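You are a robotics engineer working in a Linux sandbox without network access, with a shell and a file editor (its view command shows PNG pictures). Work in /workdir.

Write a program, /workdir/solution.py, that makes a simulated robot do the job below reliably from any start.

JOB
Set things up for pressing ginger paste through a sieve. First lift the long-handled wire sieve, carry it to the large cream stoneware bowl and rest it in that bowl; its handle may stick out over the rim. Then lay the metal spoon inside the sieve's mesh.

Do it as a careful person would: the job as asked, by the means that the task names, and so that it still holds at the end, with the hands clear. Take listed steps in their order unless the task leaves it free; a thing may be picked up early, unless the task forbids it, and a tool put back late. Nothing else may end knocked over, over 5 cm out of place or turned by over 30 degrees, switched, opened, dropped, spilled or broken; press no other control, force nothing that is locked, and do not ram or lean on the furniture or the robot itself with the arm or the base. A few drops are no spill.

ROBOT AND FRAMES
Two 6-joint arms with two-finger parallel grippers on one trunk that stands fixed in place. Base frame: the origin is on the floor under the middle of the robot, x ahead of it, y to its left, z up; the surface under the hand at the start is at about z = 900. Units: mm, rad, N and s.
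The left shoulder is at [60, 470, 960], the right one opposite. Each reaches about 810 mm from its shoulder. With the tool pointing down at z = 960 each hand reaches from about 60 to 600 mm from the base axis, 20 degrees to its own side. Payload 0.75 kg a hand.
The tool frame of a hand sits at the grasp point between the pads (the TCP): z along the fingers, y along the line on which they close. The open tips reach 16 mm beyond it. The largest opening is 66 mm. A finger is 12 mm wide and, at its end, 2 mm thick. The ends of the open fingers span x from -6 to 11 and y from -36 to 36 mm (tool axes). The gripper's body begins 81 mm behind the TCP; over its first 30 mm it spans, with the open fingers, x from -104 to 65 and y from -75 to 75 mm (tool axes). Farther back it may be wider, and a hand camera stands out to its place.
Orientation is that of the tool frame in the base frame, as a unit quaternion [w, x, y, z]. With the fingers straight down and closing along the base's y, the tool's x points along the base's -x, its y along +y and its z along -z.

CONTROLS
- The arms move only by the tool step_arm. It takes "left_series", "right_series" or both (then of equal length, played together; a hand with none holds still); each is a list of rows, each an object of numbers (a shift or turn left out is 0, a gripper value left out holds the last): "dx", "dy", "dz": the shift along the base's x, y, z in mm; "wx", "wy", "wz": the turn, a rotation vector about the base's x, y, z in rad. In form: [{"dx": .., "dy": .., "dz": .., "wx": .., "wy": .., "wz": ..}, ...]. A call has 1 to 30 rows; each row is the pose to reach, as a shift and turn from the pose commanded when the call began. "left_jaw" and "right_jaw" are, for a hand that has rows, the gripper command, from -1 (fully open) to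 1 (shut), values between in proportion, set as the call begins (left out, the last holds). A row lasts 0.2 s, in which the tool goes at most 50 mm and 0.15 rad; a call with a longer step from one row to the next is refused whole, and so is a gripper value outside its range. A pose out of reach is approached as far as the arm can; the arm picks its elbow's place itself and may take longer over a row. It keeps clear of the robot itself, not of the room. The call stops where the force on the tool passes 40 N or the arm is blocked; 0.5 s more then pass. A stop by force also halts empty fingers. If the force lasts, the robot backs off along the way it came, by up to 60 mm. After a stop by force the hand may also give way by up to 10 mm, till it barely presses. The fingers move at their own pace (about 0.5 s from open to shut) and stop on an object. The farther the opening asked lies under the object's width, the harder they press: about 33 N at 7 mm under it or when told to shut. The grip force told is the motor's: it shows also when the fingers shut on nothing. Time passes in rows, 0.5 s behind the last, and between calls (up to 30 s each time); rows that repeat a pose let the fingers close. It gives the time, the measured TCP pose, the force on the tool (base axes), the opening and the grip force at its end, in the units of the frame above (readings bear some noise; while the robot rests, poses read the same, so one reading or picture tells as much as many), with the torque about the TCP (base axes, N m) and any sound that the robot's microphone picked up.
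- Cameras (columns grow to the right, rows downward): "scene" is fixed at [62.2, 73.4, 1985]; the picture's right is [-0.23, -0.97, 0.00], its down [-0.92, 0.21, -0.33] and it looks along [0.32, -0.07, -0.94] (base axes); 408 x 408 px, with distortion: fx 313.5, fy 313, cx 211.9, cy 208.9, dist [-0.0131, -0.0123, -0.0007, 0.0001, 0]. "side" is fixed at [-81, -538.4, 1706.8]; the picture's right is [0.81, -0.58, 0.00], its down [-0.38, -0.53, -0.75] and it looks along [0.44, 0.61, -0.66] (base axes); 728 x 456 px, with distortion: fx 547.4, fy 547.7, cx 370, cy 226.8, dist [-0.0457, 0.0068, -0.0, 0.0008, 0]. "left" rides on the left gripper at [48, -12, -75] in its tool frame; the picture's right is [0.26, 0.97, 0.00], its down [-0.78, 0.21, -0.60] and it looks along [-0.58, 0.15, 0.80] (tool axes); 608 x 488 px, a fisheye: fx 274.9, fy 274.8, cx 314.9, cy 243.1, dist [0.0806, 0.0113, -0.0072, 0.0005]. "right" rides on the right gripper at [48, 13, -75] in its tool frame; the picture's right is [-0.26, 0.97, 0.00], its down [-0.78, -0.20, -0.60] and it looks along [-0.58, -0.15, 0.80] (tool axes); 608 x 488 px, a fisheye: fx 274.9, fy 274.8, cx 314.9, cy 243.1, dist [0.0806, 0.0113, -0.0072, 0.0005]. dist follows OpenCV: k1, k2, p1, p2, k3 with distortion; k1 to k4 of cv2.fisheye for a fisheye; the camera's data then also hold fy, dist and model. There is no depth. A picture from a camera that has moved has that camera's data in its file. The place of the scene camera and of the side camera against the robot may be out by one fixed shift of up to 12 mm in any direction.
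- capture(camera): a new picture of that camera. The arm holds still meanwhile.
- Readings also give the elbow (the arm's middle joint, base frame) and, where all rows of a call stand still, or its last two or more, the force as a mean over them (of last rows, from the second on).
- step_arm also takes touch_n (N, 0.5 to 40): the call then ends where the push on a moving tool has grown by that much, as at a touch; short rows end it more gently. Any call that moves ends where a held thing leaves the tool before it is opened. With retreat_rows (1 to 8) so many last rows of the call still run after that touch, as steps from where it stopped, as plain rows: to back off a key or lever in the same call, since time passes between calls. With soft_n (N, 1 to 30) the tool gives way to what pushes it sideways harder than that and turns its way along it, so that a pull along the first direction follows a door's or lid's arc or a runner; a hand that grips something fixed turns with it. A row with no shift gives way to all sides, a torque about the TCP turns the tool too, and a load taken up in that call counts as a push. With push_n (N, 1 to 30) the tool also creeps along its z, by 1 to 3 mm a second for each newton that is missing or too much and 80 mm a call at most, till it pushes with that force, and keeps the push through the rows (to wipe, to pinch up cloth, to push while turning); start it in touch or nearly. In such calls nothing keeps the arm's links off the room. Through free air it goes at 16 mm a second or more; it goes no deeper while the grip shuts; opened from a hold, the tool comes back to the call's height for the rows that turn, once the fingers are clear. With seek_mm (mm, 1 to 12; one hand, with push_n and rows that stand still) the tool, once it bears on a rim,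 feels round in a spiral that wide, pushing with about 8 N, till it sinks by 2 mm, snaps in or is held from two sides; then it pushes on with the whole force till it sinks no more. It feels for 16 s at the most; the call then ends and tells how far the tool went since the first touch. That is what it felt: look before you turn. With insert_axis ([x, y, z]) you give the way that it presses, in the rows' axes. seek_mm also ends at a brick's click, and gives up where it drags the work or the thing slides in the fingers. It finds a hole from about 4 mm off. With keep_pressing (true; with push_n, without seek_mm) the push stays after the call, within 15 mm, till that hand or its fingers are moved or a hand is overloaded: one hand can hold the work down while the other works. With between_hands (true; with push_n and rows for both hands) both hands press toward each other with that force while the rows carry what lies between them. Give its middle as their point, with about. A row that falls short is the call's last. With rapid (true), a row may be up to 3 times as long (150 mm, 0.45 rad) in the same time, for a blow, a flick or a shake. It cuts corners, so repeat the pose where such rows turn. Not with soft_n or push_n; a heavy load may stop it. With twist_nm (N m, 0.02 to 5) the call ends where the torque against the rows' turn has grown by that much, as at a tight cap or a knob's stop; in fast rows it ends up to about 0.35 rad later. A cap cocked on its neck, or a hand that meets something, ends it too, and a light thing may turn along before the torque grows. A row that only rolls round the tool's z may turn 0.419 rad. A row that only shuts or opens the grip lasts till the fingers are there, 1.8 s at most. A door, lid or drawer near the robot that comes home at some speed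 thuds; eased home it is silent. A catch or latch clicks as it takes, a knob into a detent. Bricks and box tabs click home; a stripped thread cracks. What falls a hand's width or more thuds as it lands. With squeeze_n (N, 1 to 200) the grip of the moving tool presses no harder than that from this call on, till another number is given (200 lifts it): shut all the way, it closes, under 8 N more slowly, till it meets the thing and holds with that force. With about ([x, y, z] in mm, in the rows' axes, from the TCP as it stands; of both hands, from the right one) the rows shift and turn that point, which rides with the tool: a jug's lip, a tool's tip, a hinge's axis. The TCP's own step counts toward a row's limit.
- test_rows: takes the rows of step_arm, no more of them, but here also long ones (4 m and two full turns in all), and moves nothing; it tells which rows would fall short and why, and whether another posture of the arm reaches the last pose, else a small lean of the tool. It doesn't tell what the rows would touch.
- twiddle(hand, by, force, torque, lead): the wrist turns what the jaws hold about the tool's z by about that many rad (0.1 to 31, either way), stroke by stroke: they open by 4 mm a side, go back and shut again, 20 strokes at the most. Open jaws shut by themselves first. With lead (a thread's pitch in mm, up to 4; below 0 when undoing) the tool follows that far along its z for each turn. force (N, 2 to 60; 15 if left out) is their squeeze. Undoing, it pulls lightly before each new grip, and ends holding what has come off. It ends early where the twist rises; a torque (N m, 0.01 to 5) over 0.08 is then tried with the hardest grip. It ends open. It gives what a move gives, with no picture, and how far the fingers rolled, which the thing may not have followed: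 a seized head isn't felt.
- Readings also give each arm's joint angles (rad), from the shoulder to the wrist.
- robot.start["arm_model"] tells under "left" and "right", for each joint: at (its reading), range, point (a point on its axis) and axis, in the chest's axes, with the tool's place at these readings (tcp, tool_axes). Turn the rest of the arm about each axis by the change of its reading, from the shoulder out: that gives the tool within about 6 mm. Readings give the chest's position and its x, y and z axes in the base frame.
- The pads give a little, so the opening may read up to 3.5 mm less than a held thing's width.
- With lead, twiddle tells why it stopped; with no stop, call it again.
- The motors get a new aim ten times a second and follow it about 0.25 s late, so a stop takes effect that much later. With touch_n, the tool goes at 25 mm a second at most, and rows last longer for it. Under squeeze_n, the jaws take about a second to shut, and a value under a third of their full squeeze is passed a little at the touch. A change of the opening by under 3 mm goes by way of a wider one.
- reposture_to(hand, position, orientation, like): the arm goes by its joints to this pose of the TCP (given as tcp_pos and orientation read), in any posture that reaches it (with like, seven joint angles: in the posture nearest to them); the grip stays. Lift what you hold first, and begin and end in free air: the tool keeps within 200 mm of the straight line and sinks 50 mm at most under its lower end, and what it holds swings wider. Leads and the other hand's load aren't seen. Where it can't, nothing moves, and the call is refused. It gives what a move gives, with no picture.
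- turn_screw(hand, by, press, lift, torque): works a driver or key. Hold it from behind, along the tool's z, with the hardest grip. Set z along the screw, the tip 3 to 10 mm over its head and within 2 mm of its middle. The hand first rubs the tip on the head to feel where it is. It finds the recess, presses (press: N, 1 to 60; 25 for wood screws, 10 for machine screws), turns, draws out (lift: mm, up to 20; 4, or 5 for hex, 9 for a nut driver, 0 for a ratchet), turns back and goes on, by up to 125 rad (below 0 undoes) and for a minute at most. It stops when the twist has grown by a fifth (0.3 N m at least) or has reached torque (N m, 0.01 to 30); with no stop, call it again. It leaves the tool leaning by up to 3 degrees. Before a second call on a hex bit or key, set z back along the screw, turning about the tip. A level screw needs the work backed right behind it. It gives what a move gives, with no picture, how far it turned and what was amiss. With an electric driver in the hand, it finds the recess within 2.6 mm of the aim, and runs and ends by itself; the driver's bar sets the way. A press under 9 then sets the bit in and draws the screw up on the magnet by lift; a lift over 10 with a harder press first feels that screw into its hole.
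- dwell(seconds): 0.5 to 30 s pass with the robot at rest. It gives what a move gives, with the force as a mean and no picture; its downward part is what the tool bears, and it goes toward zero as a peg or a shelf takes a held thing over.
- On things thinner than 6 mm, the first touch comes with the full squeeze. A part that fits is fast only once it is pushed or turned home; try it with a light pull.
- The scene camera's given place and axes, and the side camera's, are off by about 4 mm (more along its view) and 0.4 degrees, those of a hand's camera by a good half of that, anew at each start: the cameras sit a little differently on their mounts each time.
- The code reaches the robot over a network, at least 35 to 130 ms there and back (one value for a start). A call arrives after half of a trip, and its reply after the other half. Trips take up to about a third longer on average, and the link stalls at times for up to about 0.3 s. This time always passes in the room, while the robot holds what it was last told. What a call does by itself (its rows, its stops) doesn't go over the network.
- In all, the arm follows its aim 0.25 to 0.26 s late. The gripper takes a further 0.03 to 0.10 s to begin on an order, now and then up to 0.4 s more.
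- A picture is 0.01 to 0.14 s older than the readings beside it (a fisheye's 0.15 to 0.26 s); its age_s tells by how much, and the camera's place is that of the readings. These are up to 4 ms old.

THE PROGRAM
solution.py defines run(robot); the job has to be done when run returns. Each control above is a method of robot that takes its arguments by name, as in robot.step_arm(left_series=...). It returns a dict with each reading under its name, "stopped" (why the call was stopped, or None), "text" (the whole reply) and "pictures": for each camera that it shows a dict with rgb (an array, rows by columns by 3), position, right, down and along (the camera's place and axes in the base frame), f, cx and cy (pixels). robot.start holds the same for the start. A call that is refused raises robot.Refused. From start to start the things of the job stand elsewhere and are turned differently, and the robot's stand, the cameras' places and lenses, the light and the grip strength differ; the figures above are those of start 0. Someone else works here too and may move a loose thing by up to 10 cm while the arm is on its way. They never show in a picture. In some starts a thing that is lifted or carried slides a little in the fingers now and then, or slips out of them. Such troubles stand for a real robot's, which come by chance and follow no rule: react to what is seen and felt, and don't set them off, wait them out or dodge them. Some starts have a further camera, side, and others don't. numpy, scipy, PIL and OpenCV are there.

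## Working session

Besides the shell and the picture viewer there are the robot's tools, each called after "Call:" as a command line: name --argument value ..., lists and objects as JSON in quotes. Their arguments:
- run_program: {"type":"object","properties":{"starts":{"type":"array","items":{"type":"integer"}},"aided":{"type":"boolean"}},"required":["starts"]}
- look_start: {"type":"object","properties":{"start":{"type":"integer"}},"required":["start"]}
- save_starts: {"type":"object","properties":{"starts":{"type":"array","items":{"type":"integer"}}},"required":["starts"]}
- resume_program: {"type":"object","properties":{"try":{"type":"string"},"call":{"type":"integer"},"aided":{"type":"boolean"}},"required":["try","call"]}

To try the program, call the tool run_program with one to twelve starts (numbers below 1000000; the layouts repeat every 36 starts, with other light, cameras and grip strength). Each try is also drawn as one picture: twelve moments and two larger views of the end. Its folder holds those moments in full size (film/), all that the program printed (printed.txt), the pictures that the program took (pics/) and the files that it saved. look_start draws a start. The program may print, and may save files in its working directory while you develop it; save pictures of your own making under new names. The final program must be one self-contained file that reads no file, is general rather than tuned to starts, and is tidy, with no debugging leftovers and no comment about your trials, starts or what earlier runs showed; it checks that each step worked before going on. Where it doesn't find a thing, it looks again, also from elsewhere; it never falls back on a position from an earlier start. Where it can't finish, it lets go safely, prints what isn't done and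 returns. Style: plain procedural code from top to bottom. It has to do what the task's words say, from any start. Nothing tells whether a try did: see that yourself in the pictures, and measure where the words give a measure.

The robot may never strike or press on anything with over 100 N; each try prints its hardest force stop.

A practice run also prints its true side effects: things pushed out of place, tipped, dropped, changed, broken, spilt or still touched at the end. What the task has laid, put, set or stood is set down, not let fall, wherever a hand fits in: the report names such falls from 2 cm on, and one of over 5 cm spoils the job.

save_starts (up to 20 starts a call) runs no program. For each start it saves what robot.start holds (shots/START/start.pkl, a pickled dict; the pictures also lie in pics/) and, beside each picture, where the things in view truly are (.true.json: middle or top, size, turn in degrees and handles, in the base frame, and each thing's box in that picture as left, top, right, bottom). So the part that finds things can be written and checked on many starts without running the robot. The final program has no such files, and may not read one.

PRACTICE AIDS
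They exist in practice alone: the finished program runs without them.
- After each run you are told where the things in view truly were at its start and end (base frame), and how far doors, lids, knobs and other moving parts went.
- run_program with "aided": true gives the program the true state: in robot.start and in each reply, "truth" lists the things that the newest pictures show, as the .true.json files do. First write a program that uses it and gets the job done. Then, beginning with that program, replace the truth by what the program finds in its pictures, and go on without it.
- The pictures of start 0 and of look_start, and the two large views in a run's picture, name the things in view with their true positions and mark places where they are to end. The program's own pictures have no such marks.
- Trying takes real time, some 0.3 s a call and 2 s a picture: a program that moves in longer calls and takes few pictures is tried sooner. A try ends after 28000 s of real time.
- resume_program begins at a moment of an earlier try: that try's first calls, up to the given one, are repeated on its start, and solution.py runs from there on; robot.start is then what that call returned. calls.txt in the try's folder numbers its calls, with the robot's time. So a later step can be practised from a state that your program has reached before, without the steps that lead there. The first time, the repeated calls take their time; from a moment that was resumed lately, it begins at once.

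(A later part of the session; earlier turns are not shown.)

```bash
cd /workdir && cat src/1_vision.py src/1b_find.py
```

```text
# Seeing

def line(corners, step, weight=1.0):
    """Model rows (point, direction, edge weight, texture weight) along a polyline."""
    corners = np.asarray(corners, float)
    along = np.r_[0, np.cumsum(np.linalg.norm(np.diff(corners, axis=0), axis=1))]
    count = max(2, round(along[-1] / step))
    at = (np.arange(count) + 0.5) * along[-1] / count
    here, ahead = (np.stack([np.interp(s, along, c) for c in corners.T], 1) for s in (at, at + 0.5))
    return np.c_[here, 2 * (ahead - here), np.full(count, weight), np.zeros(count)]


def spots(points, weight):
    """Model rows for places that look busy (positive weight) or calm (negative weight)."""
    return np.c_[np.asarray(points, float), np.tile([1, 0, 0, 0, weight], (len(points), 1))]


def mirrored(half):
    half = np.array(half, float)
    return np.r_[half, half[-2::-1] * [1, -1, 1]]


def shifted(model, pose):
    return np.c_[placed(pose, model), turns(pose).apply(model[:, 3:6]), model[:, 6:]]


def project(cam, points):
    """Pixel columns and rows of points in the base frame."""
    axes = np.array([cam["right"], cam["down"], cam["along"]], np.float32)
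    local = (np.asarray(points, np.float32) - np.asarray(cam["position"], np.float32)) @ axes.T
    x, y, z = local[..., 0], local[..., 1], local[..., 2]
    k = [float(v) for v in cam["dist"]]
    if cam["model"] == "fisheye":
        r = np.hypot(x, y) + 1e-6
        t = np.minimum(np.arctan2(r, z), 1.7)
        s = t * t
        gain = t * (1 + s * (k[0] + s * (k[1] + s * (k[2] + s * k[3])))) / r
    else:
        z = np.maximum(z, 1.0)
        s = np.minimum((x * x + y * y) / (z * z), 1.5)
        gain = (1 + s * (k[0] + s * k[1])) / z
    return cam["f"] * x * gain + cam["cx"], cam["fy"] * y * gain + cam["cy"]


def past_fingers(cam, pose, width):
    """Mask of the part of a hand camera's picture that shows the room."""
    rows, columns = np.indices(cam["rgb"].shape[:2]) - np.array([cam["cy"], cam["cx"]])[:, None, None]
    mask = ((np.hypot(columns, rows) < 1.2 * cam["f"]) & (rows < 0.55 * cam["f"])).astype(np.uint8)
    for side in (-1, 1):
        finger = np.r_[grid([-7, 7], [0, 3], [-17]), grid([-15, 10], [0, 24], [20]), grid([-30, 20], [0, 60], [60])]
        blot(cam, mask, placed(pose, (finger + [0, width / 2, 0]) * [1, side, 1]))
    return cv2.erode(mask, np.ones((11, 11)))


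def blot(cam, image, points):
    """Blank the outline of the points in an image of that camera."""
    cv2.fillConvexPoly(image, cv2.convexHull(np.stack(project(cam, points), 1).astype(np.int32)), (0, 0, 0, 0))


def feature_field(rgb, mask):
    """Per pixel: two channels for the direction of a crisp edge, one for how busy it is, one for the mask."""
    rgb = cv2.GaussianBlur(rgb.astype(np.float32), (0, 0), 0.7)
    rgb = rgb - cv2.GaussianBlur(rgb, (0, 0), 2.5)
    gx = cv2.Sobel(rgb, cv2.CV_32F, 1, 0, scale=1 / 8)
    gy = cv2.Sobel(rgb, cv2.CV_32F, 0, 1, scale=1 / 8)
    xx, yy, xy = (gx * gx).mean(2), (gy * gy).mean(2), (gx * gy).mean(2)
    total = xx + yy + max(4.0, 9 * np.percentile((xx + yy)[mask > 0], 40))
    return (np.dstack([yy - xx, -2 * xy, xx + yy, total]) * (mask / total)[..., None]).astype(np.float32)


def tinted(view, low, high):
    """The view with a colour range (hue, saturation, value) in place of busyness."""
    field = view["field"].copy()
    inside = cv2.inRange(cv2.cvtColor(view["rgb"], cv2.COLOR_RGB2HSV), low, high) > 0
    field[..., 2] = np.where(inside, 1, -0.5) * field[..., 3]
    return dict(view, field=field)


def thin_only(view):
    """The view with the borders between large light and dark areas turned into shapeless clutter."""
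    pixels = view["f"] / np.linalg.norm(view["position"] - [500, 0, COUNTER])
    shade = np.log(cv2.medianBlur(view["rgb"], 2 * int(20 * pixels) + 1).mean(2) + 10)
    steep = pixels * np.hypot(*np.gradient(cv2.GaussianBlur(shade, (0, 0), 9 * pixels))) > 0.014
    return dict(view, field=np.where(steep[..., None], view["field"][..., 3:] * np.float32([0, 0, 1, 1]), view["field"]))


def without(views, points):
    views = [dict(view, field=view["field"].copy()) for view in views]
    for view in views:
        blot(view, view["field"], points)
    return views


def scores(views, model, poses, blur):
    """How well the model matches at each pose, summed over the views; blur is in mm."""
    total = np.zeros(len(poses))
    for view in views:
        sigma = blur * view["f"] / np.linalg.norm(view["position"] - placed(poses[len(poses) // 2], model).mean(0))
        field = cv2.GaussianBlur(view["field"], (0, 0), max(0.6, sigma))
        for part in np.array_split(np.arange(len(poses)), 1 + len(poses) * len(model) // 200000):
            turn = turns(poses[part]).as_matrix().astype(np.float32).transpose(0, 2, 1)
            points = model[:, :3].astype(np.float32) @ turn + poses[part, None, :3].astype(np.float32)
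            u, v = project(view, points)
            du, dv = project(view, points + model[:, 3:6].astype(np.float32) @ turn)
            du, dv = du - u, dv - v
            seen = cv2.remap(field, u, v, cv2.INTER_LINEAR)
            along = (seen[..., 0] * (du * du - dv * dv) + seen[..., 1] * 2 * du * dv) / (du * du + dv * dv + 1e-9)
            total[part] += view["weight"] * np.maximum(along @ model[:, 6] + seen[..., 2] @ model[:, 7], 0)
    return total / np.maximum(model[:, 6:], 0).sum()


def refine(views, model, pose, spread, blurs, trust=None):
    """The best matching pose near the given one, and its score; trust is a pose and its likely errors."""
    mean, spread = np.array(pose, float), np.array(spread, float)
    cov = np.diag(spread ** 2)
    for blur in blurs:
        cov = cov + np.diag((0.08 * blur * spread) ** 2)
        for _ in range(6):
            poses = RNG.multivariate_normal(mean, cov, 250)
            value = scores(views, model, poses, blur)
            if trust is not None:
                value = value / max(value.max(), 0.01) - 0.01 * (((poses - trust[0]) / trust[1]) ** 2).sum(1)
            best = poses[np.argsort(-value)[:25]]
            cov = 0.3 * cov + 0.7 * (best - mean).T @ (best - mean) / len(best)
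            mean = best.mean(0)
    return mean, scores(views, model, mean[None], blurs[-1])[0]


def peaks(views, model, poses, blur, count):
    """The best matching poses, some way apart."""
    found = []
    for pose in poses[np.argsort(-scores(views, model, poses, blur))[:3000]]:
        if len(found) < count and all(apart(pose, other) > 25 for other in found):
            found.append(pose)
    return found


def aligned(view, model):
    """The view of a hand's camera, turned so that it agrees with a model of known things in the base frame."""
    model = shifted(model, np.r_[-view["position"], 0, 0, 0])
    angles = np.arange(-7.5, 8, 1.5)
    start = peaks([view], model[::2], grid(*view["position"][:, None], angles, angles, angles), 4, 1)[0]
    back = turns(refine([view], model, start, [0, 0, 0, 1, 1, 1], (3, 2))[0]).inv()
    return dict(view, **{axis: back.apply(view[axis]) for axis in ("right", "down", "along")})


# What things look like

def drum(foot, top, height, base=0):
    """Model of an upright round thing: rims, sides and the colour inside."""
    low, high = ring(foot, z=base, count=16)[1:], ring(top, z=height, count=16)[1:]
    inside = np.linspace(low, high, 4)[:, ::2].reshape(-1, 3) * [0.7, 0.7, 1]
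    sides = [line(ends, 40, 0.5) for ends in zip(low, high)]
    return np.vstack([line(ring(foot, z=base), 14), line(ring(top, z=height), 14), *sides, spots(inside, 0.7)])


def column(radius, top, x=0.0):
    """Points on the side and top of an upright cylinder."""
    side = [ring(radius, x=x, z=z, count=int(radius / 1.5)) for z in np.arange(top, 0, -12)]
    return np.vstack(side + [ring(r, x=x, z=top, count=int(r / 1.5) + 1) for r in np.arange(0, radius, 12)])


def box(x, y, z):
    return np.c_[[x, x, -x, -x, x], [-y, y, y, -y, -y], [z] * 5]


YELLOW = (20, 130, 80), (32, 255, 255)
CLUTTER = {  # colour range, model, solid shape, span of the turns to try
    "reamer": (YELLOW, np.r_[line(ring(61, z=125), 10), spots(np.r_[ring(50, z=125, count=16), ring(25, z=120, count=8)], 1),
                             spots([(66, 0, 125)], 2), line([(70, 0, 115), (98, 0, 105)], 6)],
               np.r_[column(62, 130), column(25, 155), column(15, 120, 82)], 360),
    "jar": (YELLOW, drum(37, 35, 128), column(38, 128), 1),
    "bottle": (((88, 55, 30), (112, 255, 190)), drum(29, 29, 140), np.r_[column(30, 165), column(20, 200)], 1),
    "tub": (((0, 0, 130), (180, 70, 255)), drum(72, 89, 207), np.r_[column(92, 208), column(112, 208)[:75]], 1),
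    "pan": (((0, 0, 0), (180, 255, 75)), np.r_[line(box(122, 65, 68), 14), spots(box(105, 48, 68), 2), spots(box(45, 48, 68), 2),
                                               spots(np.r_[box(145, 45, 68), box(90, 88, 68), box(30, 88, 68)], -1.5)],
            grid(np.linspace(-122, 122, 21), np.linspace(-65, 65, 12), [40, 68]), 180),
}
BOWL_RIM = line(ring(127), 10)
SIEVE_RIM = line(ring(88, z=-1), 8)
SIEVE_MESH = spots(np.r_[ring(68, z=-25, count=13)[1:], ring(42, z=-55, count=9)[1:]], 1)
SIEVE_WIRE = np.r_[SIEVE_RIM, line(mirrored([(86, 20, 0), (120, 9.3, 0), (226, 12.2, 0), (234, 9, 0), (238, 0, 0)]), 4.5),
                   line(mirrored([(-88, 16, 0), (-100, 16, 0), (-106, 10, 0), (-106, 0, 0)]), 8)]
SIEVE = np.r_[SIEVE_WIRE, SIEVE_MESH]
SPOON_HEAD = np.r_[line(ring(31, 19, 63, 12), 7), spots(np.r_[ring(20, 11, 63, 6, 9)[1:], [(56, 0, 2), (70, 0, 2)]], 1)]
SPOON_STEM = line(mirrored([(32, 2.5, 13), (0, 3, 11), (-40, 5, 7), (-85, 6.5, 3), (-94, 0, 3)]), 6)
SPOON_CLEAR = spots(np.r_[np.delete(ring(44, 32, 63, 0, 14)[1:], [5, 6, 7], 0), grid(np.arange(-90, 21, 18), [-17, 17], [0]),
                          grid([-108, -116, -124, -132], [0], [0])], -1.5)
SPOON = np.r_[SPOON_HEAD, SPOON_STEM, SPOON_CLEAR]


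def bowl_outline(eye):
    """Model of the bowl seen from nearby: all round, the rim or the collar's lower edge, whichever stands out."""
    edges = np.array([line(ring(r, z=z), r / 13) for r, z in ((128, -2), (126, -26))])
    sight_lines = (edges[..., :2] - eye[:2]) / (eye[2] - edges[..., 2:3])
    return edges[(sight_lines * edges[0, :, :2]).sum(-1).argmax(0), np.arange(edges.shape[1])]


# Finding things in the whole room

def everywhere(step, z, yaws=(0,)):
    return grid(np.arange(200, 900, step), np.arange(-700, 600, step), [COUNTER + z], yaws, [0], [0])


def best_fit(views, model, starts, spread):
    return max((refine(views, model, start, spread, (2, 1)) for start in starts), key=lambda fit: fit[1])


def find_bowl(views):
    return best_fit(views, BOWL_RIM, peaks(views, BOWL_RIM[::2], everywhere(6, 125), 3, 3), [4, 4, 0, 0, 0, 0])


def find_sieve(views):
    yaws, shifts = np.arange(-180, 180, 2.5), [-6, 0, 6]
    near = np.r_[grid(shifts, shifts, [-2], yaws, [-6.3], [0]), grid(shifts, shifts, [5], yaws, [-21], [0])]
    rims = peaks(views, np.r_[SIEVE_RIM, SIEVE_MESH][::2], everywhere(6, 82), 3, 4)
    starts = [peaks(views, SIEVE_WIRE[::2], rim + near, 3, 1)[0] for rim in rims]
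    return best_fit(views, SIEVE, starts, [4, 4, 0, 2, 0, 0])


def find_sieve_in_bowl(views, bowl):
    shifts = np.arange(-24, 25, 6)
    near = grid(shifts, shifts, [-30], np.arange(-180, 180, 2.5), [15.5], [0])
    starts = peaks(views, SIEVE_WIRE[::2], bowl * [1, 1, 1, 0, 0, 0] + near, 3, 2)
    return best_fit(views, SIEVE, starts, [4, 4, 0, 2, 0, 0])


def find_spoon(views):
    """Head and stem must both be there, as a long edge passes for a stem and any clutter for a head."""
    views = [thin_only(view) for view in views]
    blob = np.r_[spots(np.r_[ring(14, z=8, count=8)[1:], [(0, 0, 5)]], 1), spots(ring(42, count=12)[1:], -0.6)]
    near = chain(grid(*[np.arange(-12, 13, 4)] * 2, [0], np.arange(-180, 180, 4), [0], [0]), [-63, 0, 0, 0, 0, 0])
    starts = [peaks(views, SPOON[::2], head + near, 3, 1)[0] for head in peaks(views, blob, everywhere(5, 0), 3, 20)]
    starts = np.array(starts)[np.argsort(-spoon_likeness(views, np.array(starts)))[:4]]
    fits = np.array([refine(views, SPOON, start, [4, 4, 0, 3, 0, 0], (2, 1))[0] for start in starts])
    value = spoon_likeness(views, fits)
    return fits[value.argmax()], value.max()


def spoon_likeness(views, poses):
    head, stem = (scores(views, np.r_[part, SPOON_CLEAR * [1, 1, 1, 1, 1, 1, 1, 0.5]], poses, 1.5) for part in (SPOON_HEAD, SPOON_STEM))
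    return np.sqrt(head * stem)


def find_clutter(views, name):
    colour, model, _, span = CLUTTER[name]
    views = [tinted(view, *colour) for view in views]
    starts = peaks(views, model[::2], everywhere(10, 0, np.arange(0, span % 360 + 1, 15)), 5, 3)
    near = grid([-6, 0, 6], [-6, 0, 6], [0], np.arange(0, span, 7.5), [0], [0])
    return best_fit(views, model, [peaks(views, model, start + near, 3, 1)[0] for start in starts], [4, 4, 0, span > 1, 0, 0])


def find_near(view, model, guesses, swing, leeway):
    """Pose and score of a thing in a hand's picture: about where it was guessed, or else a little way off."""
    fits = []
    for guess in guesses:
        for reach, step in ((24, 4), (108, 6)):
            shifts = np.arange(-reach, reach + 1, step)
            near = grid(shifts, shifts, [0], np.arange(-swing, swing + 1, 4), [0], [0])
            for start in peaks([view], model[::3], guess + near[apart(near, [0, 0]) <= reach], 4, 2):
                trust = start, [25, 25, leeway, 30, 3.5, 3.5]
                pose, score = refine([view], model, start, [4, 4, 4, 2 * (swing > 0), 2, 2], (3, 2, 1), trust)
                fits.append((pose, score * (1 if apart(pose, guess) < 30 else 0.8)))
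    return max(fits, key=lambda fit: fit[1])
```

```bash
cd /workdir && cat src/2_plan.py
```

```text
# Planning

BOWL_WALL = np.vstack([ring(r, z=z) for r, z in ((128, 0), (121, 0), (121, -25), (113, -50), (101, -75), (83, -100))])
HAND_BODY = np.r_[balls(grid([0], [-50, -25, 0, 25, 50], [103]), 29), balls(grid([-12, 12], [-30, 30], [62]), 17),
                  balls(grid([0], [-24, 24], [32]), 13), balls(grid([-55], [-12, 12], [82]), 13),
                  balls([(-38, 0, 102)], 14), balls(grid([52, 80], [0], [108]), 28),
                  balls(grid([5], [0], [135, 157, 179, 200]), 26)]
FOREARM_RADII = np.array([22, 22, 22, 22, 22, 22, 24, 34, 42, 42])
LEANING = 45.0  # angle of the hand to the sieve at which the end of the handle bears on the hand
FINGERTIPS = balls(grid([0], [-22, 22], [-9, 8]), 7)
SIEVE_FRAME = np.r_[ring(88, count=36), grid(np.arange(100, 239, 11.5), [-11, 11], [0]), grid([-104], [-12, 12], [0])]
SIEVE_SOLID = np.r_[balls(SIEVE_FRAME[::2], 4), balls(np.r_[ring(45, z=-35, count=8), [(0, 0, -50)]], 30)]
SPOON_SOLID = np.r_[balls(grid(np.arange(-90, 31, 20), [0], [7]), 6), balls(grid([50, 76], [0], [10]), 18)]


def arm_joints(hand, poses):
    """Wrist, elbow, the wrist's distance from the shoulder and its bend in degrees."""
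    back = turns(poses).apply([0, 0, 1])
    wrist = poses[:, :3] + WRIST * back
    span = np.linalg.norm(wrist - SHOULDER[hand], axis=1, keepdims=True)
    out = (wrist - SHOULDER[hand]) / span
    up = ([0, 0, 1] - out * out[:, 2:]) / np.sqrt(1 - out[:, 2:] ** 2)
    along = np.minimum((span ** 2 + UPPER_ARM ** 2 - FOREARM ** 2) / (2 * span), UPPER_ARM)
    elbow = SHOULDER[hand] + along * out + np.sqrt(UPPER_ARM ** 2 - along ** 2) * up
    bend = np.degrees(np.arccos(np.clip(((elbow - wrist) * back).sum(1) / FOREARM, -1, 1)))
    return wrist, elbow, span[:, 0], bend


def bearing(hand, poses):
    return np.degrees(np.arctan2(poses[..., 1] - SHOULDER[hand][1], poses[..., 0] - SHOULDER[hand][0]))


def reachable(hand, poses):
    _, _, span, bend = arm_joints(hand, poses)
    twist = np.abs(wrap(poses[:, 3] - bearing(hand, poses)))
    return (span < STRETCH + 1) & (span > 280) & (bend > 17) & (bend < 121) & (twist < 135)


def overreach(hand, poses):
    """The level shift by which each wrist lies beyond the arm's reach."""
    wrist = arm_joints(hand, poses)[0] - SHOULDER[hand]
    allowed = np.sqrt(np.maximum(STRETCH ** 2 - wrist[:, 2:] ** 2, 1))
    return wrist * [1, 1, 0] * np.maximum(1 - allowed / np.linalg.norm(wrist[:, :2], axis=1, keepdims=True), 0)


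def drawn_in(hand, poses):
    """The poses, leant and then moved toward the shoulder where the arm is too short for them."""
    lean = np.cross(overreach(hand, poses), [0, 0, 1]) / WRIST
    lean /= np.maximum(np.linalg.norm(lean, axis=1, keepdims=True) / 0.3, 1)
    poses = posed(poses[:, :3], Rot.from_rotvec(lean) * turns(poses))
    return posed(poses[:, :3] - overreach(hand, poses), turns(poses))


def gap(tree, centres, radii):
    return (np.minimum(tree.query(centres, distance_upper_bound=80)[0], 80) - radii).min(-1)


def clearance(hand, poses, tree):
    """The least room in mm round hand and forearm at each pose; far below zero if out of reach."""
    room = np.full(len(poses), -200.0)
    ok = reachable(hand, poses)
    if ok.any():
        wrist, elbow, _, _ = arm_joints(hand, poses[ok])
        forearm = wrist[:, None] + np.linspace(0.1, 1, 10)[:, None] * (elbow - wrist)[:, None]
        body = placed(poses[ok], HAND_BODY)
        floor = (body[..., 2] - HAND_BODY[:, 3]).min(1) - COUNTER
        room[ok] = np.min([gap(tree, body, HAND_BODY[:, 3]), gap(tree, forearm, FOREARM_RADII), floor], axis=0)
    return room


def crowding(room):
    return np.exp(np.minimum((15 - room) / 7, 20))


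def between(hand, start, goal, count):
    """Poses from start to goal, swinging round the shoulder."""
    ends = np.array([start, goal], float)
    angle = bearing(hand, ends)
    polar = np.c_[angle, apart(ends, SHOULDER[hand]), ends[:, 2], wrap(ends[:, 3] - angle), ends[:, 4:]]
    a, r, z, twist, pitch, roll = np.linspace(*polar, count + 1)[1:].T
    x, y = SHOULDER[hand][0] + r * np.cos(np.radians(a)), SHOULDER[hand][1] + r * np.sin(np.radians(a))
    return drawn_in(hand, np.c_[x, y, z, a + twist, pitch, roll])


def headroom(hand, poses, tree, load):
    """Like clearance, but with the fingertips and with what they hold."""
    parts = FINGERTIPS if load is None else np.r_[FINGERTIPS, load]
    return np.minimum(clearance(hand, poses, tree), gap(tree, placed(poses, parts), parts[:, 3]))


def lookout(hand, goal, middle, tree, load=None):
    """A roomy pose near the goal in which the fingers, and so the camera, point at the middle of a thing."""
    turn, pitch, share, back = grid(np.arange(-40, 41, 20), np.arange(-6, 49, 6), [0.3, 0.6, 0.9], [120, 150, 180]).T
    aims = np.c_[goal[:3] + share[:, None] * (middle[:3] - goal[:3]), goal[3] + turn, pitch, 0 * turn]
    poses = chain(aims, back[:, None] * [0, 0, 1, 0, 0, 0])
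    off = (1 - share) * apart(goal, middle)
    cost = (turn / 30) ** 2 + ((pitch - min(goal[4], 30)) / 20) ** 2 + (off / 70) ** 2 + back / 60
    return poses[(cost + crowding(headroom(hand, poses, tree, load) - 8)).argmin()]


def threshold(hand, goal, tree):
    """The roomiest pose a few centimetres short of the goal."""
    poses = np.array([raised(chain(goal, [0, 0, back, 0, 0, 0]), up) for back, up in ((55, 0), (40, 15), (20, 30), (0, 45))])
    poses = drawn_in(hand, poses)
    return poses[np.minimum(clearance(hand, poses, tree), 15).argmax()]


def route(hand, start, goal, tree, load=None):
    """Corners of the roomiest way up, across and down, and the least room along it."""
    best = None
    for height in np.arange(max(start[2], goal[2]), max(start[2], goal[2], 1190) + 1, 20):
        corners = [start, raised(start, height - start[2]), raised(goal, height - goal[2]), goal]
        corners[1:] = drawn_in(hand, np.array(corners[1:]))
        poses = np.vstack([between(hand, a, b, n) for a, b, n in zip(corners, corners[1:], (6, 30, 6))])
        room = headroom(hand, poses, tree, load)
        cost = crowding(room - 10).sum() + height / 40
        if best is None or cost < best[0]:
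            best = cost, corners[1:], room.min()
    return best[1:]


def stance_cost(hand, poses, tree):
    """Low where the hand has room and the arm some reach to spare."""
    spare = STRETCH - arm_joints(hand, poses)[2]
    twist = wrap(poses[:, 3] - bearing(hand, poses))
    return crowding(clearance(hand, poses, tree)) + crowding(spare + 8) / 2 + (twist / 130) ** 4


def grips_of(name):
    """Poses of a hand in the frame of the lying thing, and how much each is disliked."""
    if name == "sieve":
        grips = grid([116], [0], [-5], [180], np.arange(-20, 39, 3), [0])
        return grips, ((grips[:, 4] - 22) / 22) ** 2
    grips = grid([-70, -50, -30, -12, 0, 10, 20], [0], [16], [0, 180], np.r_[-8:33:8, 36:49:4], [0])
    return grips, np.minimum(((grips[:, 0] - 8) / 22) ** 2, 2 - grips[:, 0] / 50) + ((grips[:, 4] - 15) / 40) ** 2


def carried(name, grips):
    """The grips as they are once the thing hangs in the hand: the spoon lines up, the sieve leans on the hand."""
    grips = np.array(grips, float)
    grips[..., 3], grips[..., 5] = 180 * np.round(grips[..., 3] / 180), 0
    if name == "sieve":
        grips[..., 4] = LEANING
    return grips


def rests_of(job, name):
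    """Poses in which the thing lies at its goal, and how much each is disliked."""
    if name == "sieve":
        yaw, pitch = grid(np.arange(-180, 180, 5), [11, 14, 17, 20]).T
        rests = chain(np.c_[np.tile(job["bowl"][:3], (len(yaw), 1)), yaw, 0 * yaw, 0 * yaw], [120, 0, 9, 0, 0, 0])
        rests[:, 4] = pitch
        return chain(rests, [-116, 0, 0, 0, 0, 0]), ((pitch - 18) / 4) ** 2
    side, slope, roll = grid(np.arange(-180, 180, 10), [12, 20, 28], [-36, -18, 0, 18, 36]).T
    on_rim = np.c_[86 * np.cos(np.radians(side)), 86 * np.sin(np.radians(side)), 0 * side, side + 180, -slope, 0 * side]
    rests = chain(job["sieve"], chain(on_rim, np.c_[96 - 1.75 * slope, np.zeros((len(side), 5))]))
    rests[:, 5] = roll
    room = gap(cKDTree(placed(job["bowl"], BOWL_WALL)), placed(rests, SPOON_SOLID), SPOON_SOLID[:, 3])
    return rests, ((slope - 25) / 14) ** 2 + (side / 180) ** 2 + (roll / 28) ** 2 + crowding(room + 16)


def on_counter(name, x, y, yaw):
    z, pitch = (80, -6.3) if name == "sieve" else (0, 0)
    return np.stack(np.broadcast_arrays(x, y, COUNTER + z, yaw, pitch, 0), -1).astype(float)


def surroundings(job, *names):
    """A search tree of the clutter, the bowl and the named things."""
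    shapes = {"sieve": SIEVE_FRAME, "spoon": SPOON_SOLID}
    parts = [placed(job[name], shapes[name]) for name in names]
    return cKDTree(np.vstack([job["clutter"], placed(job["bowl"], BOWL_WALL), *parts]))


def pair_costs(hand, things, grips, tree):
    """The stance cost of each grip (columns) on each pose of a thing (rows)."""
    poses = chain(np.repeat(things, len(grips), 0), np.tile(grips, (len(things), 1)))
    return stance_cost(hand, poses, tree).reshape(len(things), len(grips))


def spare_places(job, name, count):
    """Random clear poses on the counter, among the places where the three things first stood."""
    x, y = (RNG.dirichlet([0.6] * len(job["ground"]), count) @ job["ground"]).T
    places = on_counter(name, x, y, RNG.uniform(-180, 180, count))
    solid = SIEVE_SOLID if name == "sieve" else SPOON_SOLID
    tree = surroundings(job, "spoon" if name == "sieve" else "sieve")
    places = places[gap(tree, placed(places, solid), solid[:, 3]) > 22]
    if name == "spoon":
        ends = placed(places, solid)[:, [0, -1], 0]
        places = places[ends.min(1) > job["ground"][:, 0].min() - 35]
    return places


def obstacles(job, name):
    return surroundings(job, "sieve") if name == "spoon" else surroundings(job)


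def plan_move(job, name):
    """The best way on: cost, hand, its pose on the lying thing, and where to regrip (None: straight to the goal)."""
    tree = obstacles(job, name)
    grips, dislike = grips_of(name)
    dislike = dislike + job["setbacks"] * RNG.random(len(grips))
    rests, rest_cost = rests_of(job, name)
    skews = grid([0], [0], [0], np.arange(-40, 41, 10), [0], [-14, 0, 14]) if name == "spoon" else np.zeros((1, 6))
    tried = grips[:, None] + skews
    picks, finish, options = {}, {}, []
    for hand in HANDS:
        cost = pair_costs(hand, job[name][None], tried.reshape(-1, 6), tree).reshape(len(grips), -1)
        cost += (skews[:, 3] / 24) ** 2 + (skews[:, 5] / 16) ** 2
        picks[hand] = cost.min(1) + dislike, tried[np.arange(len(grips)), cost.argmin(1)]
        finish[hand] = (pair_costs(hand, rests, carried(name, grips), tree) + rest_cost[:, None]).min(0)
        finish[hand] += np.maximum(-12 - grips[:, 0], 0)  # held by its tail, the spoon is only shifted low over the counter
        total = picks[hand][0] + finish[hand]
        options.append((total.min(), hand, picks[hand][1][total.argmin()], None))
    if min(option[0] for option in options) > 5:
        places = spare_places(job, name, 900)
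        onward = np.full(len(places), np.inf)
        for hand in HANDS:
            good = np.argsort(finish[hand] + dislike)[:40]
            cost = pair_costs(hand, places, grips[good], tree) + (finish[hand] + dislike)[good]
            onward = np.minimum(onward, cost.min(1))
        order = np.argsort(onward)[:60]
        for hand in HANDS:
            good = np.argsort(picks[hand][0])[:40]
            total = pair_costs(hand, places[order], grips[good], tree) + picks[hand][0][good] + onward[order, None] + 2
            place, grip = np.unravel_index(total.argmin(), total.shape)
            options.append((total.min(), hand, picks[hand][1][good[grip]], places[order[place]]))
    return min(options, key=lambda option: option[0])


def plan_rest(job, name, hand, grip):
    """The cost and the pose of the best way to lay the held thing at its goal."""
    rests, rest_cost = rests_of(job, name)
    cost = stance_cost(hand, chain(rests, grip), obstacles(job, name)) + rest_cost
    return cost.min(), rests[cost.argmin()]
```

```bash
cd /workdir && cat src/3_move.py src/4_act.py src/debug.py
```

```text
# Moving

def hand_pose(job, hand):
    w, x, y, z = job["reading"][hand + "_orientation"]
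    return posed(job["reading"][hand + "_tcp_pos"], Rot.from_quat([x, y, z, w]) * TOOL_DOWN)


def play(job, hand, poses, **options):
    """One call that takes the hand through the poses; False if it was stopped."""
    start = hand_pose(job, hand)
    shifts = np.c_[poses[:, :3] - start[:3], (turns(poses) * turns(start).inv()).as_rotvec()]
    rows = [dict(zip(("dx", "dy", "dz", "wx", "wy", "wz"), row.tolist())) for row in shifts]
    try:
        job["reading"] = job["robot"].step_arm(**{hand + "_series": rows}, **options)
    except job["robot"].Refused:
        return False
    return not job["reading"]["stopped"]


def glide(job, hand, goal, step=30, **options):
    """Move to the goal at about step mm a row; False if the move was stopped."""
    for _ in range(3):
        start = hand_pose(job, hand)
        trace = np.vstack([start, between(hand, start, goal, 20)])
        length = np.linalg.norm(np.diff(trace[:, :3], axis=0), axis=1).max()
        angle = (turns(trace[1:]) * turns(trace[:-1]).inv()).magnitude().max()
        count = int(20 * max(length, 300 * angle) / step) + 1
        poses = between(hand, start, goal, count)[:29]
        if not play(job, hand, np.vstack([poses, poses[-1]]), **options):
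            return False
        if count <= 29:
            break
    return True


def settle(job, hand, goal, step=15, within=2.5):
    """Move to the goal and take up what the soft joints leave over."""
    for _ in range(3):
        if not glide(job, hand, goal, step):
            return False
        if np.linalg.norm(hand_pose(job, hand)[:3] - drawn_in(hand, goal[None])[0, :3]) < within:
            break
    return True


def set_jaws(job, hand, width, squeeze=200, rows=5):
    poses = np.tile(hand_pose(job, hand), (rows, 1))
    return play(job, hand, poses, squeeze_n=squeeze, **{hand + "_jaw": 1 - width / 33})


def travel(job, hand, goal, tree, load=None):
    """Go to the goal over whatever stands in the way."""
    corners, _ = route(hand, hand_pose(job, hand), goal, tree, load)
    for corner in corners[:2]:
        if np.linalg.norm(corner[:3] - hand_pose(job, hand)[:3]) > 8 and not glide(job, hand, corner):
            return False
    return settle(job, hand, goal, 20)


def bear_down(job, hand, **options):
    """Let the hand creep down for a moment, or keep it lightly on what it has met."""
    return play(job, hand, np.tile(hand_pose(job, hand), (7, 1)), push_n=3, insert_axis=[0, 0, -1], **options)


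def touch_down(job, hand, goal, height):
    """Lower the hand from that height over the goal till it bears on something; False if it met nothing."""
    if not settle(job, hand, raised(goal, height), 12):
        return False
    while hand_pose(job, hand)[2] > goal[2] - 30:
        top = hand_pose(job, hand)[2]
        if not bear_down(job, hand):
            return False
        if top - hand_pose(job, hand)[2] < 2:
            return True
    return False


def lift(job, hand, mm):
    return glide(job, hand, raised(hand_pose(job, hand), mm), 12)


def park(job, hand):
    """Raise the empty hand and take it aside, out of the cameras' sight lines."""
    if np.linalg.norm(hand_pose(job, hand)[:3] - PARK[hand][:3]) > 40:
        lift(job, hand, max(1180 - hand_pose(job, hand)[2], 0))
        glide(job, hand, PARK[hand], 40, **{hand + "_jaw": -1})


# Looking

def picture(job, name):
    view = dict(job["robot"].capture(camera=name)["pictures"][name], weight=1.0)
    mask = np.pad(np.ones(np.subtract(view["rgb"].shape[:2], 2), np.uint8), 1)
    if name in HANDS:
        mask &= past_fingers(view, hand_pose(job, name), job["reading"][name + "_grip_width"])
    return dict(view, field=feature_field(view["rgb"], mask))


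def seek(job, finder, views, least):
    """The pose that the finder gives; where the views don't show the thing, the hands look from elsewhere."""
    pose, score = finder(views)
    for y, pitch in ((250, 20), (100, 35)):
        for hand, side in zip(HANDS, (-1, 1)):
            if score < least:
                glide(job, hand, np.array([350, side * y, 1200, -40 * side, pitch, 0.0]))
                pose, score = finder([picture(job, hand)])
                park(job, hand)
    return pose if score >= least else None


def beside(views, job, *names):
    """The views with the named things blanked out."""
    outlines = {"bowl": [np.r_[ring(136), ring(80, z=-125)]],
                "sieve": [np.r_[ring(94), ring(50, z=-70)], grid([-112, 244], [-18, 18], [0])]}
    for name in names:
        for outline in outlines[name]:
            views = without(views, placed(job[name], outline))
    return views


def survey(job):
    """With both hands parked, find bowl, sieve and clutter; gives the views with these blanked, or None."""
    fixed = [picture(job, name) for name in job["robot"].start["pictures"] if name not in HANDS]
    job["bowl"] = seek(job, find_bowl, fixed, 0.55)
    if job["bowl"] is None:
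        return None
    inside = find_sieve_in_bowl(fixed, job["bowl"])
    job["sieve"] = seek(job, lambda views: max(inside, find_sieve(beside(views, job, "bowl")), key=lambda fit: fit[1]),
                        fixed, 0.33)
    if job["sieve"] is None:
        return None
    marks = np.r_[shifted(BOWL_RIM, job["bowl"]), shifted(SIEVE_WIRE, job["sieve"])]
    views = beside(fixed + [aligned(picture(job, hand), marks) for hand in HANDS], job, "bowl", "sieve")
    job["clutter"] = np.zeros((0, 3))
    for name in ("reamer", "jar", "bottle", "pan", "tub", "tub"):
        pose, score = find_clutter(views, name)
        if score > 0.3:
            solid = placed(pose, CLUTTER[name][2])
            job["clutter"], views = np.r_[job["clutter"], solid], without(views, solid)
    return views[:len(fixed)]


def sight(job, hand, name):
    """Where the hand's camera sees the thing, near where it is thought to be; None if it isn't there."""
    view, pose = picture(job, hand), job[name]
    if name == "bowl":
        search = bowl_outline(view["position"] - pose[:3]), [pose * [1, 1, 1, 0, 0, 0]], 0, 6
    elif name == "spoon":
        search = SPOON, [on_counter(name, *pose[[0, 1, 3]])], 32, 1.5
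    elif in_bowl(job):
        search = SIEVE, [np.r_[pose[:2], COUNTER + 97, pose[3], 16.5, 0]], 16, 6
    else:
        upright = on_counter(name, *pose[[0, 1, 3]])
        search = SIEVE, [upright, upright + [0, 0, 7, 0, -15, 0]], 24, 5
    pose, score = find_near(view, *search)
    return pose if score > 0.18 else None


def in_bowl(job):
    return apart(job["sieve"], job["bowl"]) < 45


def shift_all(job, name, seen):
    """Bring the places from the room's cameras into line with where a hand sees one of the things."""
    shift = (seen - job[name]) * [1, 1, 0, 0, 0, 0]
    for key in ("bowl", "sieve", "spoon", "via"):
        if job[key] is not None:
            job[key] = job[key] + shift
    job["clutter"], job[name] = job["clutter"] + shift[:3], seen


# Handling

def holds(job, hand, name):
    width = job["reading"][hand + "_grip_width"]
    return 16 < width < 34 if name == "sieve" else 0.8 < width < 42


def unmoved(seen, pose, mm):
    change = np.abs(wrap(seen - pose))
    return apart(seen, pose) < mm and change[3] < 12 and change[4] < 20


def approach(job, name):
    """Plan the move and bring the hand close to the thing; gives hand and grip, or None if it isn't found there."""
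    cost, hand, grip, job["via"] = plan_move(job, name)
    tree = surroundings(job, "sieve")
    middle = chain(job[name], [50 if name == "sieve" else 20, 0, 0, 0, 0, 0])
    if cost > 150 or not travel(job, hand, lookout(hand, chain(job[name], grip), middle, tree), tree):
        return None
    for look in range(4):
        seen = sight(job, hand, name)
        if seen is None or not unmoved(seen, job[name], 22 if look else 45):
            job["mirages"].append(job[name])
            return None
        steady = look and apart(chain(seen, grip), chain(job[name], grip)) < 10
        shift_all(job, name, seen)
        if steady:
            return hand, grip
        if not settle(job, hand, threshold(hand, chain(seen, grip), obstacles(job, name)), 20):
            return None
    return None


def pick_up(job, hand, name, grip):
    """Shut the hand on the thing and lift it; True if it is held."""
    goal = chain(job[name], grip)
    set_jaws(job, hand, 54 if name == "sieve" else 66 if grip[0] > 30 else 40, rows=2)
    if name == "sieve":
        shut = settle(job, hand, goal, 10) and set_jaws(job, hand, 0)
    else:
        shut = touch_down(job, hand, goal, 12) and bear_down(job, hand, **{hand + "_jaw": 1})
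    return shut and holds(job, hand, name) and lift(job, hand, 55) and holds(job, hand, name)


def load_of(name, grip):
    solid = SIEVE_SOLID if name == "sieve" else SPOON_SOLID
    return np.c_[placed(invert(grip), solid), solid[:, 3]]


def let_go(job, hand):
    """Ease the grip so that the thing settles, then open and draw the hand off."""
    set_jaws(job, hand, 0, squeeze=2)
    set_jaws(job, hand, min(job["reading"][hand + "_grip_width"] + 22, 66))
    lift(job, hand, 70)


def set_aside(job, hand, name, grip, place):
    """Set the held thing down on the counter."""
    goal = chain(place, grip)
    for _ in range(2):
        if holds(job, hand, name) and not travel(job, hand, raised(goal, 45), obstacles(job, name), load_of(name, grip)):
            lift(job, hand, 40)
        else:
            break
    if holds(job, hand, name):
        touch_down(job, hand, goal, 14)
    let_go(job, hand)


def lay_in(job, hand, name, grip):
    """Carry the held thing over its goal and lower it in; False if it didn't get there."""
    target, load = "bowl" if name == "sieve" else "sieve", load_of(name, grip)
    for _ in range(3):
        cost, rest = plan_rest(job, name, hand, grip)
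        goal, tree = chain(rest, grip), obstacles(job, name)
        if cost > 150 or not travel(job, hand, lookout(hand, goal, job[target], tree, load), tree, load):
            return False
        seen = sight(job, hand, target)
        if seen is None or not holds(job, hand, name):
            return False
        goal, steady = chain(seen, chain(invert(job[target]), goal)), apart(seen, job[target]) < 25
        shift_all(job, target, seen)
        if steady:
            break
    if not travel(job, hand, raised(goal, 45), obstacles(job, name), load) or not holds(job, hand, name):
        return False
    job["laid"] = chain(goal, invert(grip))
    return touch_down(job, hand, goal, 20) if name == "sieve" else settle(job, hand, goal, 8)


def move(job, name):
    """One go at the thing: to its goal, or to where it can be gripped better; True if it was let go at its goal."""
    found = approach(job, name)
    if found is None:
        job["setbacks"] += 1
        return None
    hand, grip = found
    home = job[name]
    held = pick_up(job, hand, name, grip)
    grip = np.r_[grip[:3], 180 * round(grip[3] / 180), grip[4:]]
    if held and job["via"] is not None:
        set_aside(job, hand, name, grip, job["via"])
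    elif held and lay_in(job, hand, name, grip):
        let_go(job, hand)
        if name == "spoon":
            picture(job, hand)
        return hand
    else:
        job["setbacks"] += 1
        set_aside(job, hand, name, grip, home)
    return None


def run(robot):
    job = {"robot": robot, "reading": robot.start, "setbacks": 0, "mirages": [], "via": None}
    for _ in range(5):
        for hand in HANDS:
            park(job, hand)
        views = survey(job)
        if views is None:
            break
        if in_bowl(job) and job.get("done"):
            print("done")
            return
        job["spoon"] = seek(job, find_spoon, views, 0.2)
        if job["spoon"] is None:
            break
        job.setdefault("ground", np.array([job["bowl"], job["spoon"], chain(job["sieve"], [-60, 0, 0, 0, 0, 0]),
                                           chain(job["sieve"], [150, 0, 0, 0, 0, 0])])[:, :2])
        if in_bowl(job):
            job["done"] = move(job, "spoon")
        else:
            move(job, "sieve")
    print("not done")


np.set_printoptions(suppress=True, precision=0, linewidth=200)
import io, time as _time
TR = {}
LOG = []
def log(*a):
    b = io.StringIO(); print(*a, file=b); LOG.append(' '.join(b.getvalue().split()).replace('[ ', '[').replace('. ', ' ').replace('.]', ']'))
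    open('log.txt', 'w').write('\n'.join(LOG) + '\n')
def truth(n):
    k = {'bowl': 'stoneware mixing bowl'}.get(n, n); t = TR.get(k)
    if t is None: return np.zeros(6) * np.nan
    if n == 'bowl': return np.r_[t['centre'][:2], 1025, 0, 0, 0]
    m = np.array(t['centre']); v = np.array(t['handles'][0]) - m
    if n == 'sieve':
        p = np.r_[m + v, np.degrees(np.arctan2(v[1], v[0])), np.degrees(np.arctan2(v[2], np.hypot(v[0], v[1]))) - 7.9 - 6.3, 0]
        return chain(p, [-171, 0, 0, 0, 0, 0])
    return np.r_[m - [0, 0, 9], t['yaw'], np.degrees(np.arctan2(-v[2], np.hypot(v[0], v[1]))) - 2, t['tilt']]
def hook(name, after):
    f = globals()[name]
    def g(*a, **k):
        r = f(*a, **k); after(r, *a, **k); return r
    globals()[name] = g
def state(job, h):
    r = job['reading']; return 't%.0f %s %s w%.1f F%s' % (r['t'], h[0], hand_pose(job, h), r[h + '_grip_width'], np.array(r[h + '_force']))
def on_play(r, job, h, poses, **k):
    if not r and not k.get('touch_n'): log('  STOP', state(job, h), 'goal', poses[-1], job['reading']['stopped'][:70])
    for l in job['reading']['text'].split('\n'):
        if 'sound' in l or 'heard' in l: log('  SOUND', l)
hook('play', on_play)
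def on_settle(r, job, h, goal, *a, **k):
    e = hand_pose(job, h) - goal
    if np.linalg.norm(e[:3]) > 5: log('  short', wrap(e), 'of', goal)
hook('settle', on_settle)
hook('touch_down', lambda r, job, h, goal, *a: log('  touch', r, state(job, h), 'dz %.0f' % (hand_pose(job, h) - goal)[2]))
hook('bear_down', lambda r, job, h, **k: k and log('  shut', state(job, h)))
hook('lookout', lambda r, h, g, m, t, l=None: log('  lookout', r, 'room %.0f' % headroom(h, r[None], t, l)[0]))
hook('set_jaws', lambda r, job, h, w, **k: w == 0 and 'squeeze' not in k and log('  shut', state(job, h)))
hook('route', lambda r, *a, **k: r[1] < 8 and log('  route room %.0f top %.0f' % (r[1], r[0][0][2])))
hook('plan_move', lambda r, job, n: log('PLAN', n, 'cost %.1f' % r[0], r[1], r[2], 'via', r[3]))
hook('plan_rest', lambda r, job, n, h, g: log(' rest cost %.1f' % r[0], r[1], 'hand', chain(r[1], g)))
LAST = {}
hook('find_near', lambda r, *a: LAST.update(near=r, view=a[0], model=a[1]))
def on_sight(r, job, h, n, *a):
    p, s = LAST['near']; log('  sight', n, '%.2f' % s, p, 'err', wrap(p - truth(n)), 'pic', LAST['pic'])
    np.savez('fit%d.npz' % LAST['pic'], pose=p, model=LAST['model'], cam=h, truth=truth(n), name=n, guess=job[n], bowl=job['bowl'], width=job['reading'][h + '_grip_width'], hand=hand_pose(job, h))
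hook('sight', on_sight)
for _n, _k in (('find_bowl', 'bowl'), ('find_sieve', 'sieve'), ('find_sieve_in_bowl', 'sieve'), ('find_spoon', 'spoon')):
    hook(_n, lambda r, *a, n=_n, k=_k: LAST.setdefault('s', []).append('%s %.2f %s' % (n[5:], r[1], wrap(r[0] - truth(k))[[0, 1, 3, 4]] if r[1] > .2 else '')))
hook('find_clutter', lambda r, v, n: LAST.setdefault('s', []).append('%s %.1f%s' % (n[:3], r[1], r[0][:2])))
def flush(*a, **k):
    if LAST.get('s'): log('SURVEY', ' | '.join(LAST.pop('s')))
hook('survey', flush)
hook('seek', lambda r, job, f, *a: f is find_spoon and flush())
hook('let_go', lambda r, job, h: log('  let go', state(job, h)))
hook('lay_in', lambda r, job, h, n, g: log('  lay_in', r, state(job, h)))
hook('pick_up', lambda r, job, h, n, *a: log('  pick_up', r, state(job, h)))
class Spy:
    def __init__(s, r): s.r, s.start, s.Refused, s.n = r, r.start, r.Refused, 0
    def capture(s, **k):
        r = s.r.capture(**k); s.n += 1; LAST['pic'] = s.n
        for t in r.get('truth', []): TR[t['name']] = t
        return r
    def step_arm(s, **k): s.n += 1; return s.r.step_arm(**k)
_run = run
def run(robot):
    try: _run(Spy(robot))
    finally: log('END sieve', truth('sieve'), 'spoon', truth('spoon'), 'bowl', truth('bowl')[:2])
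```

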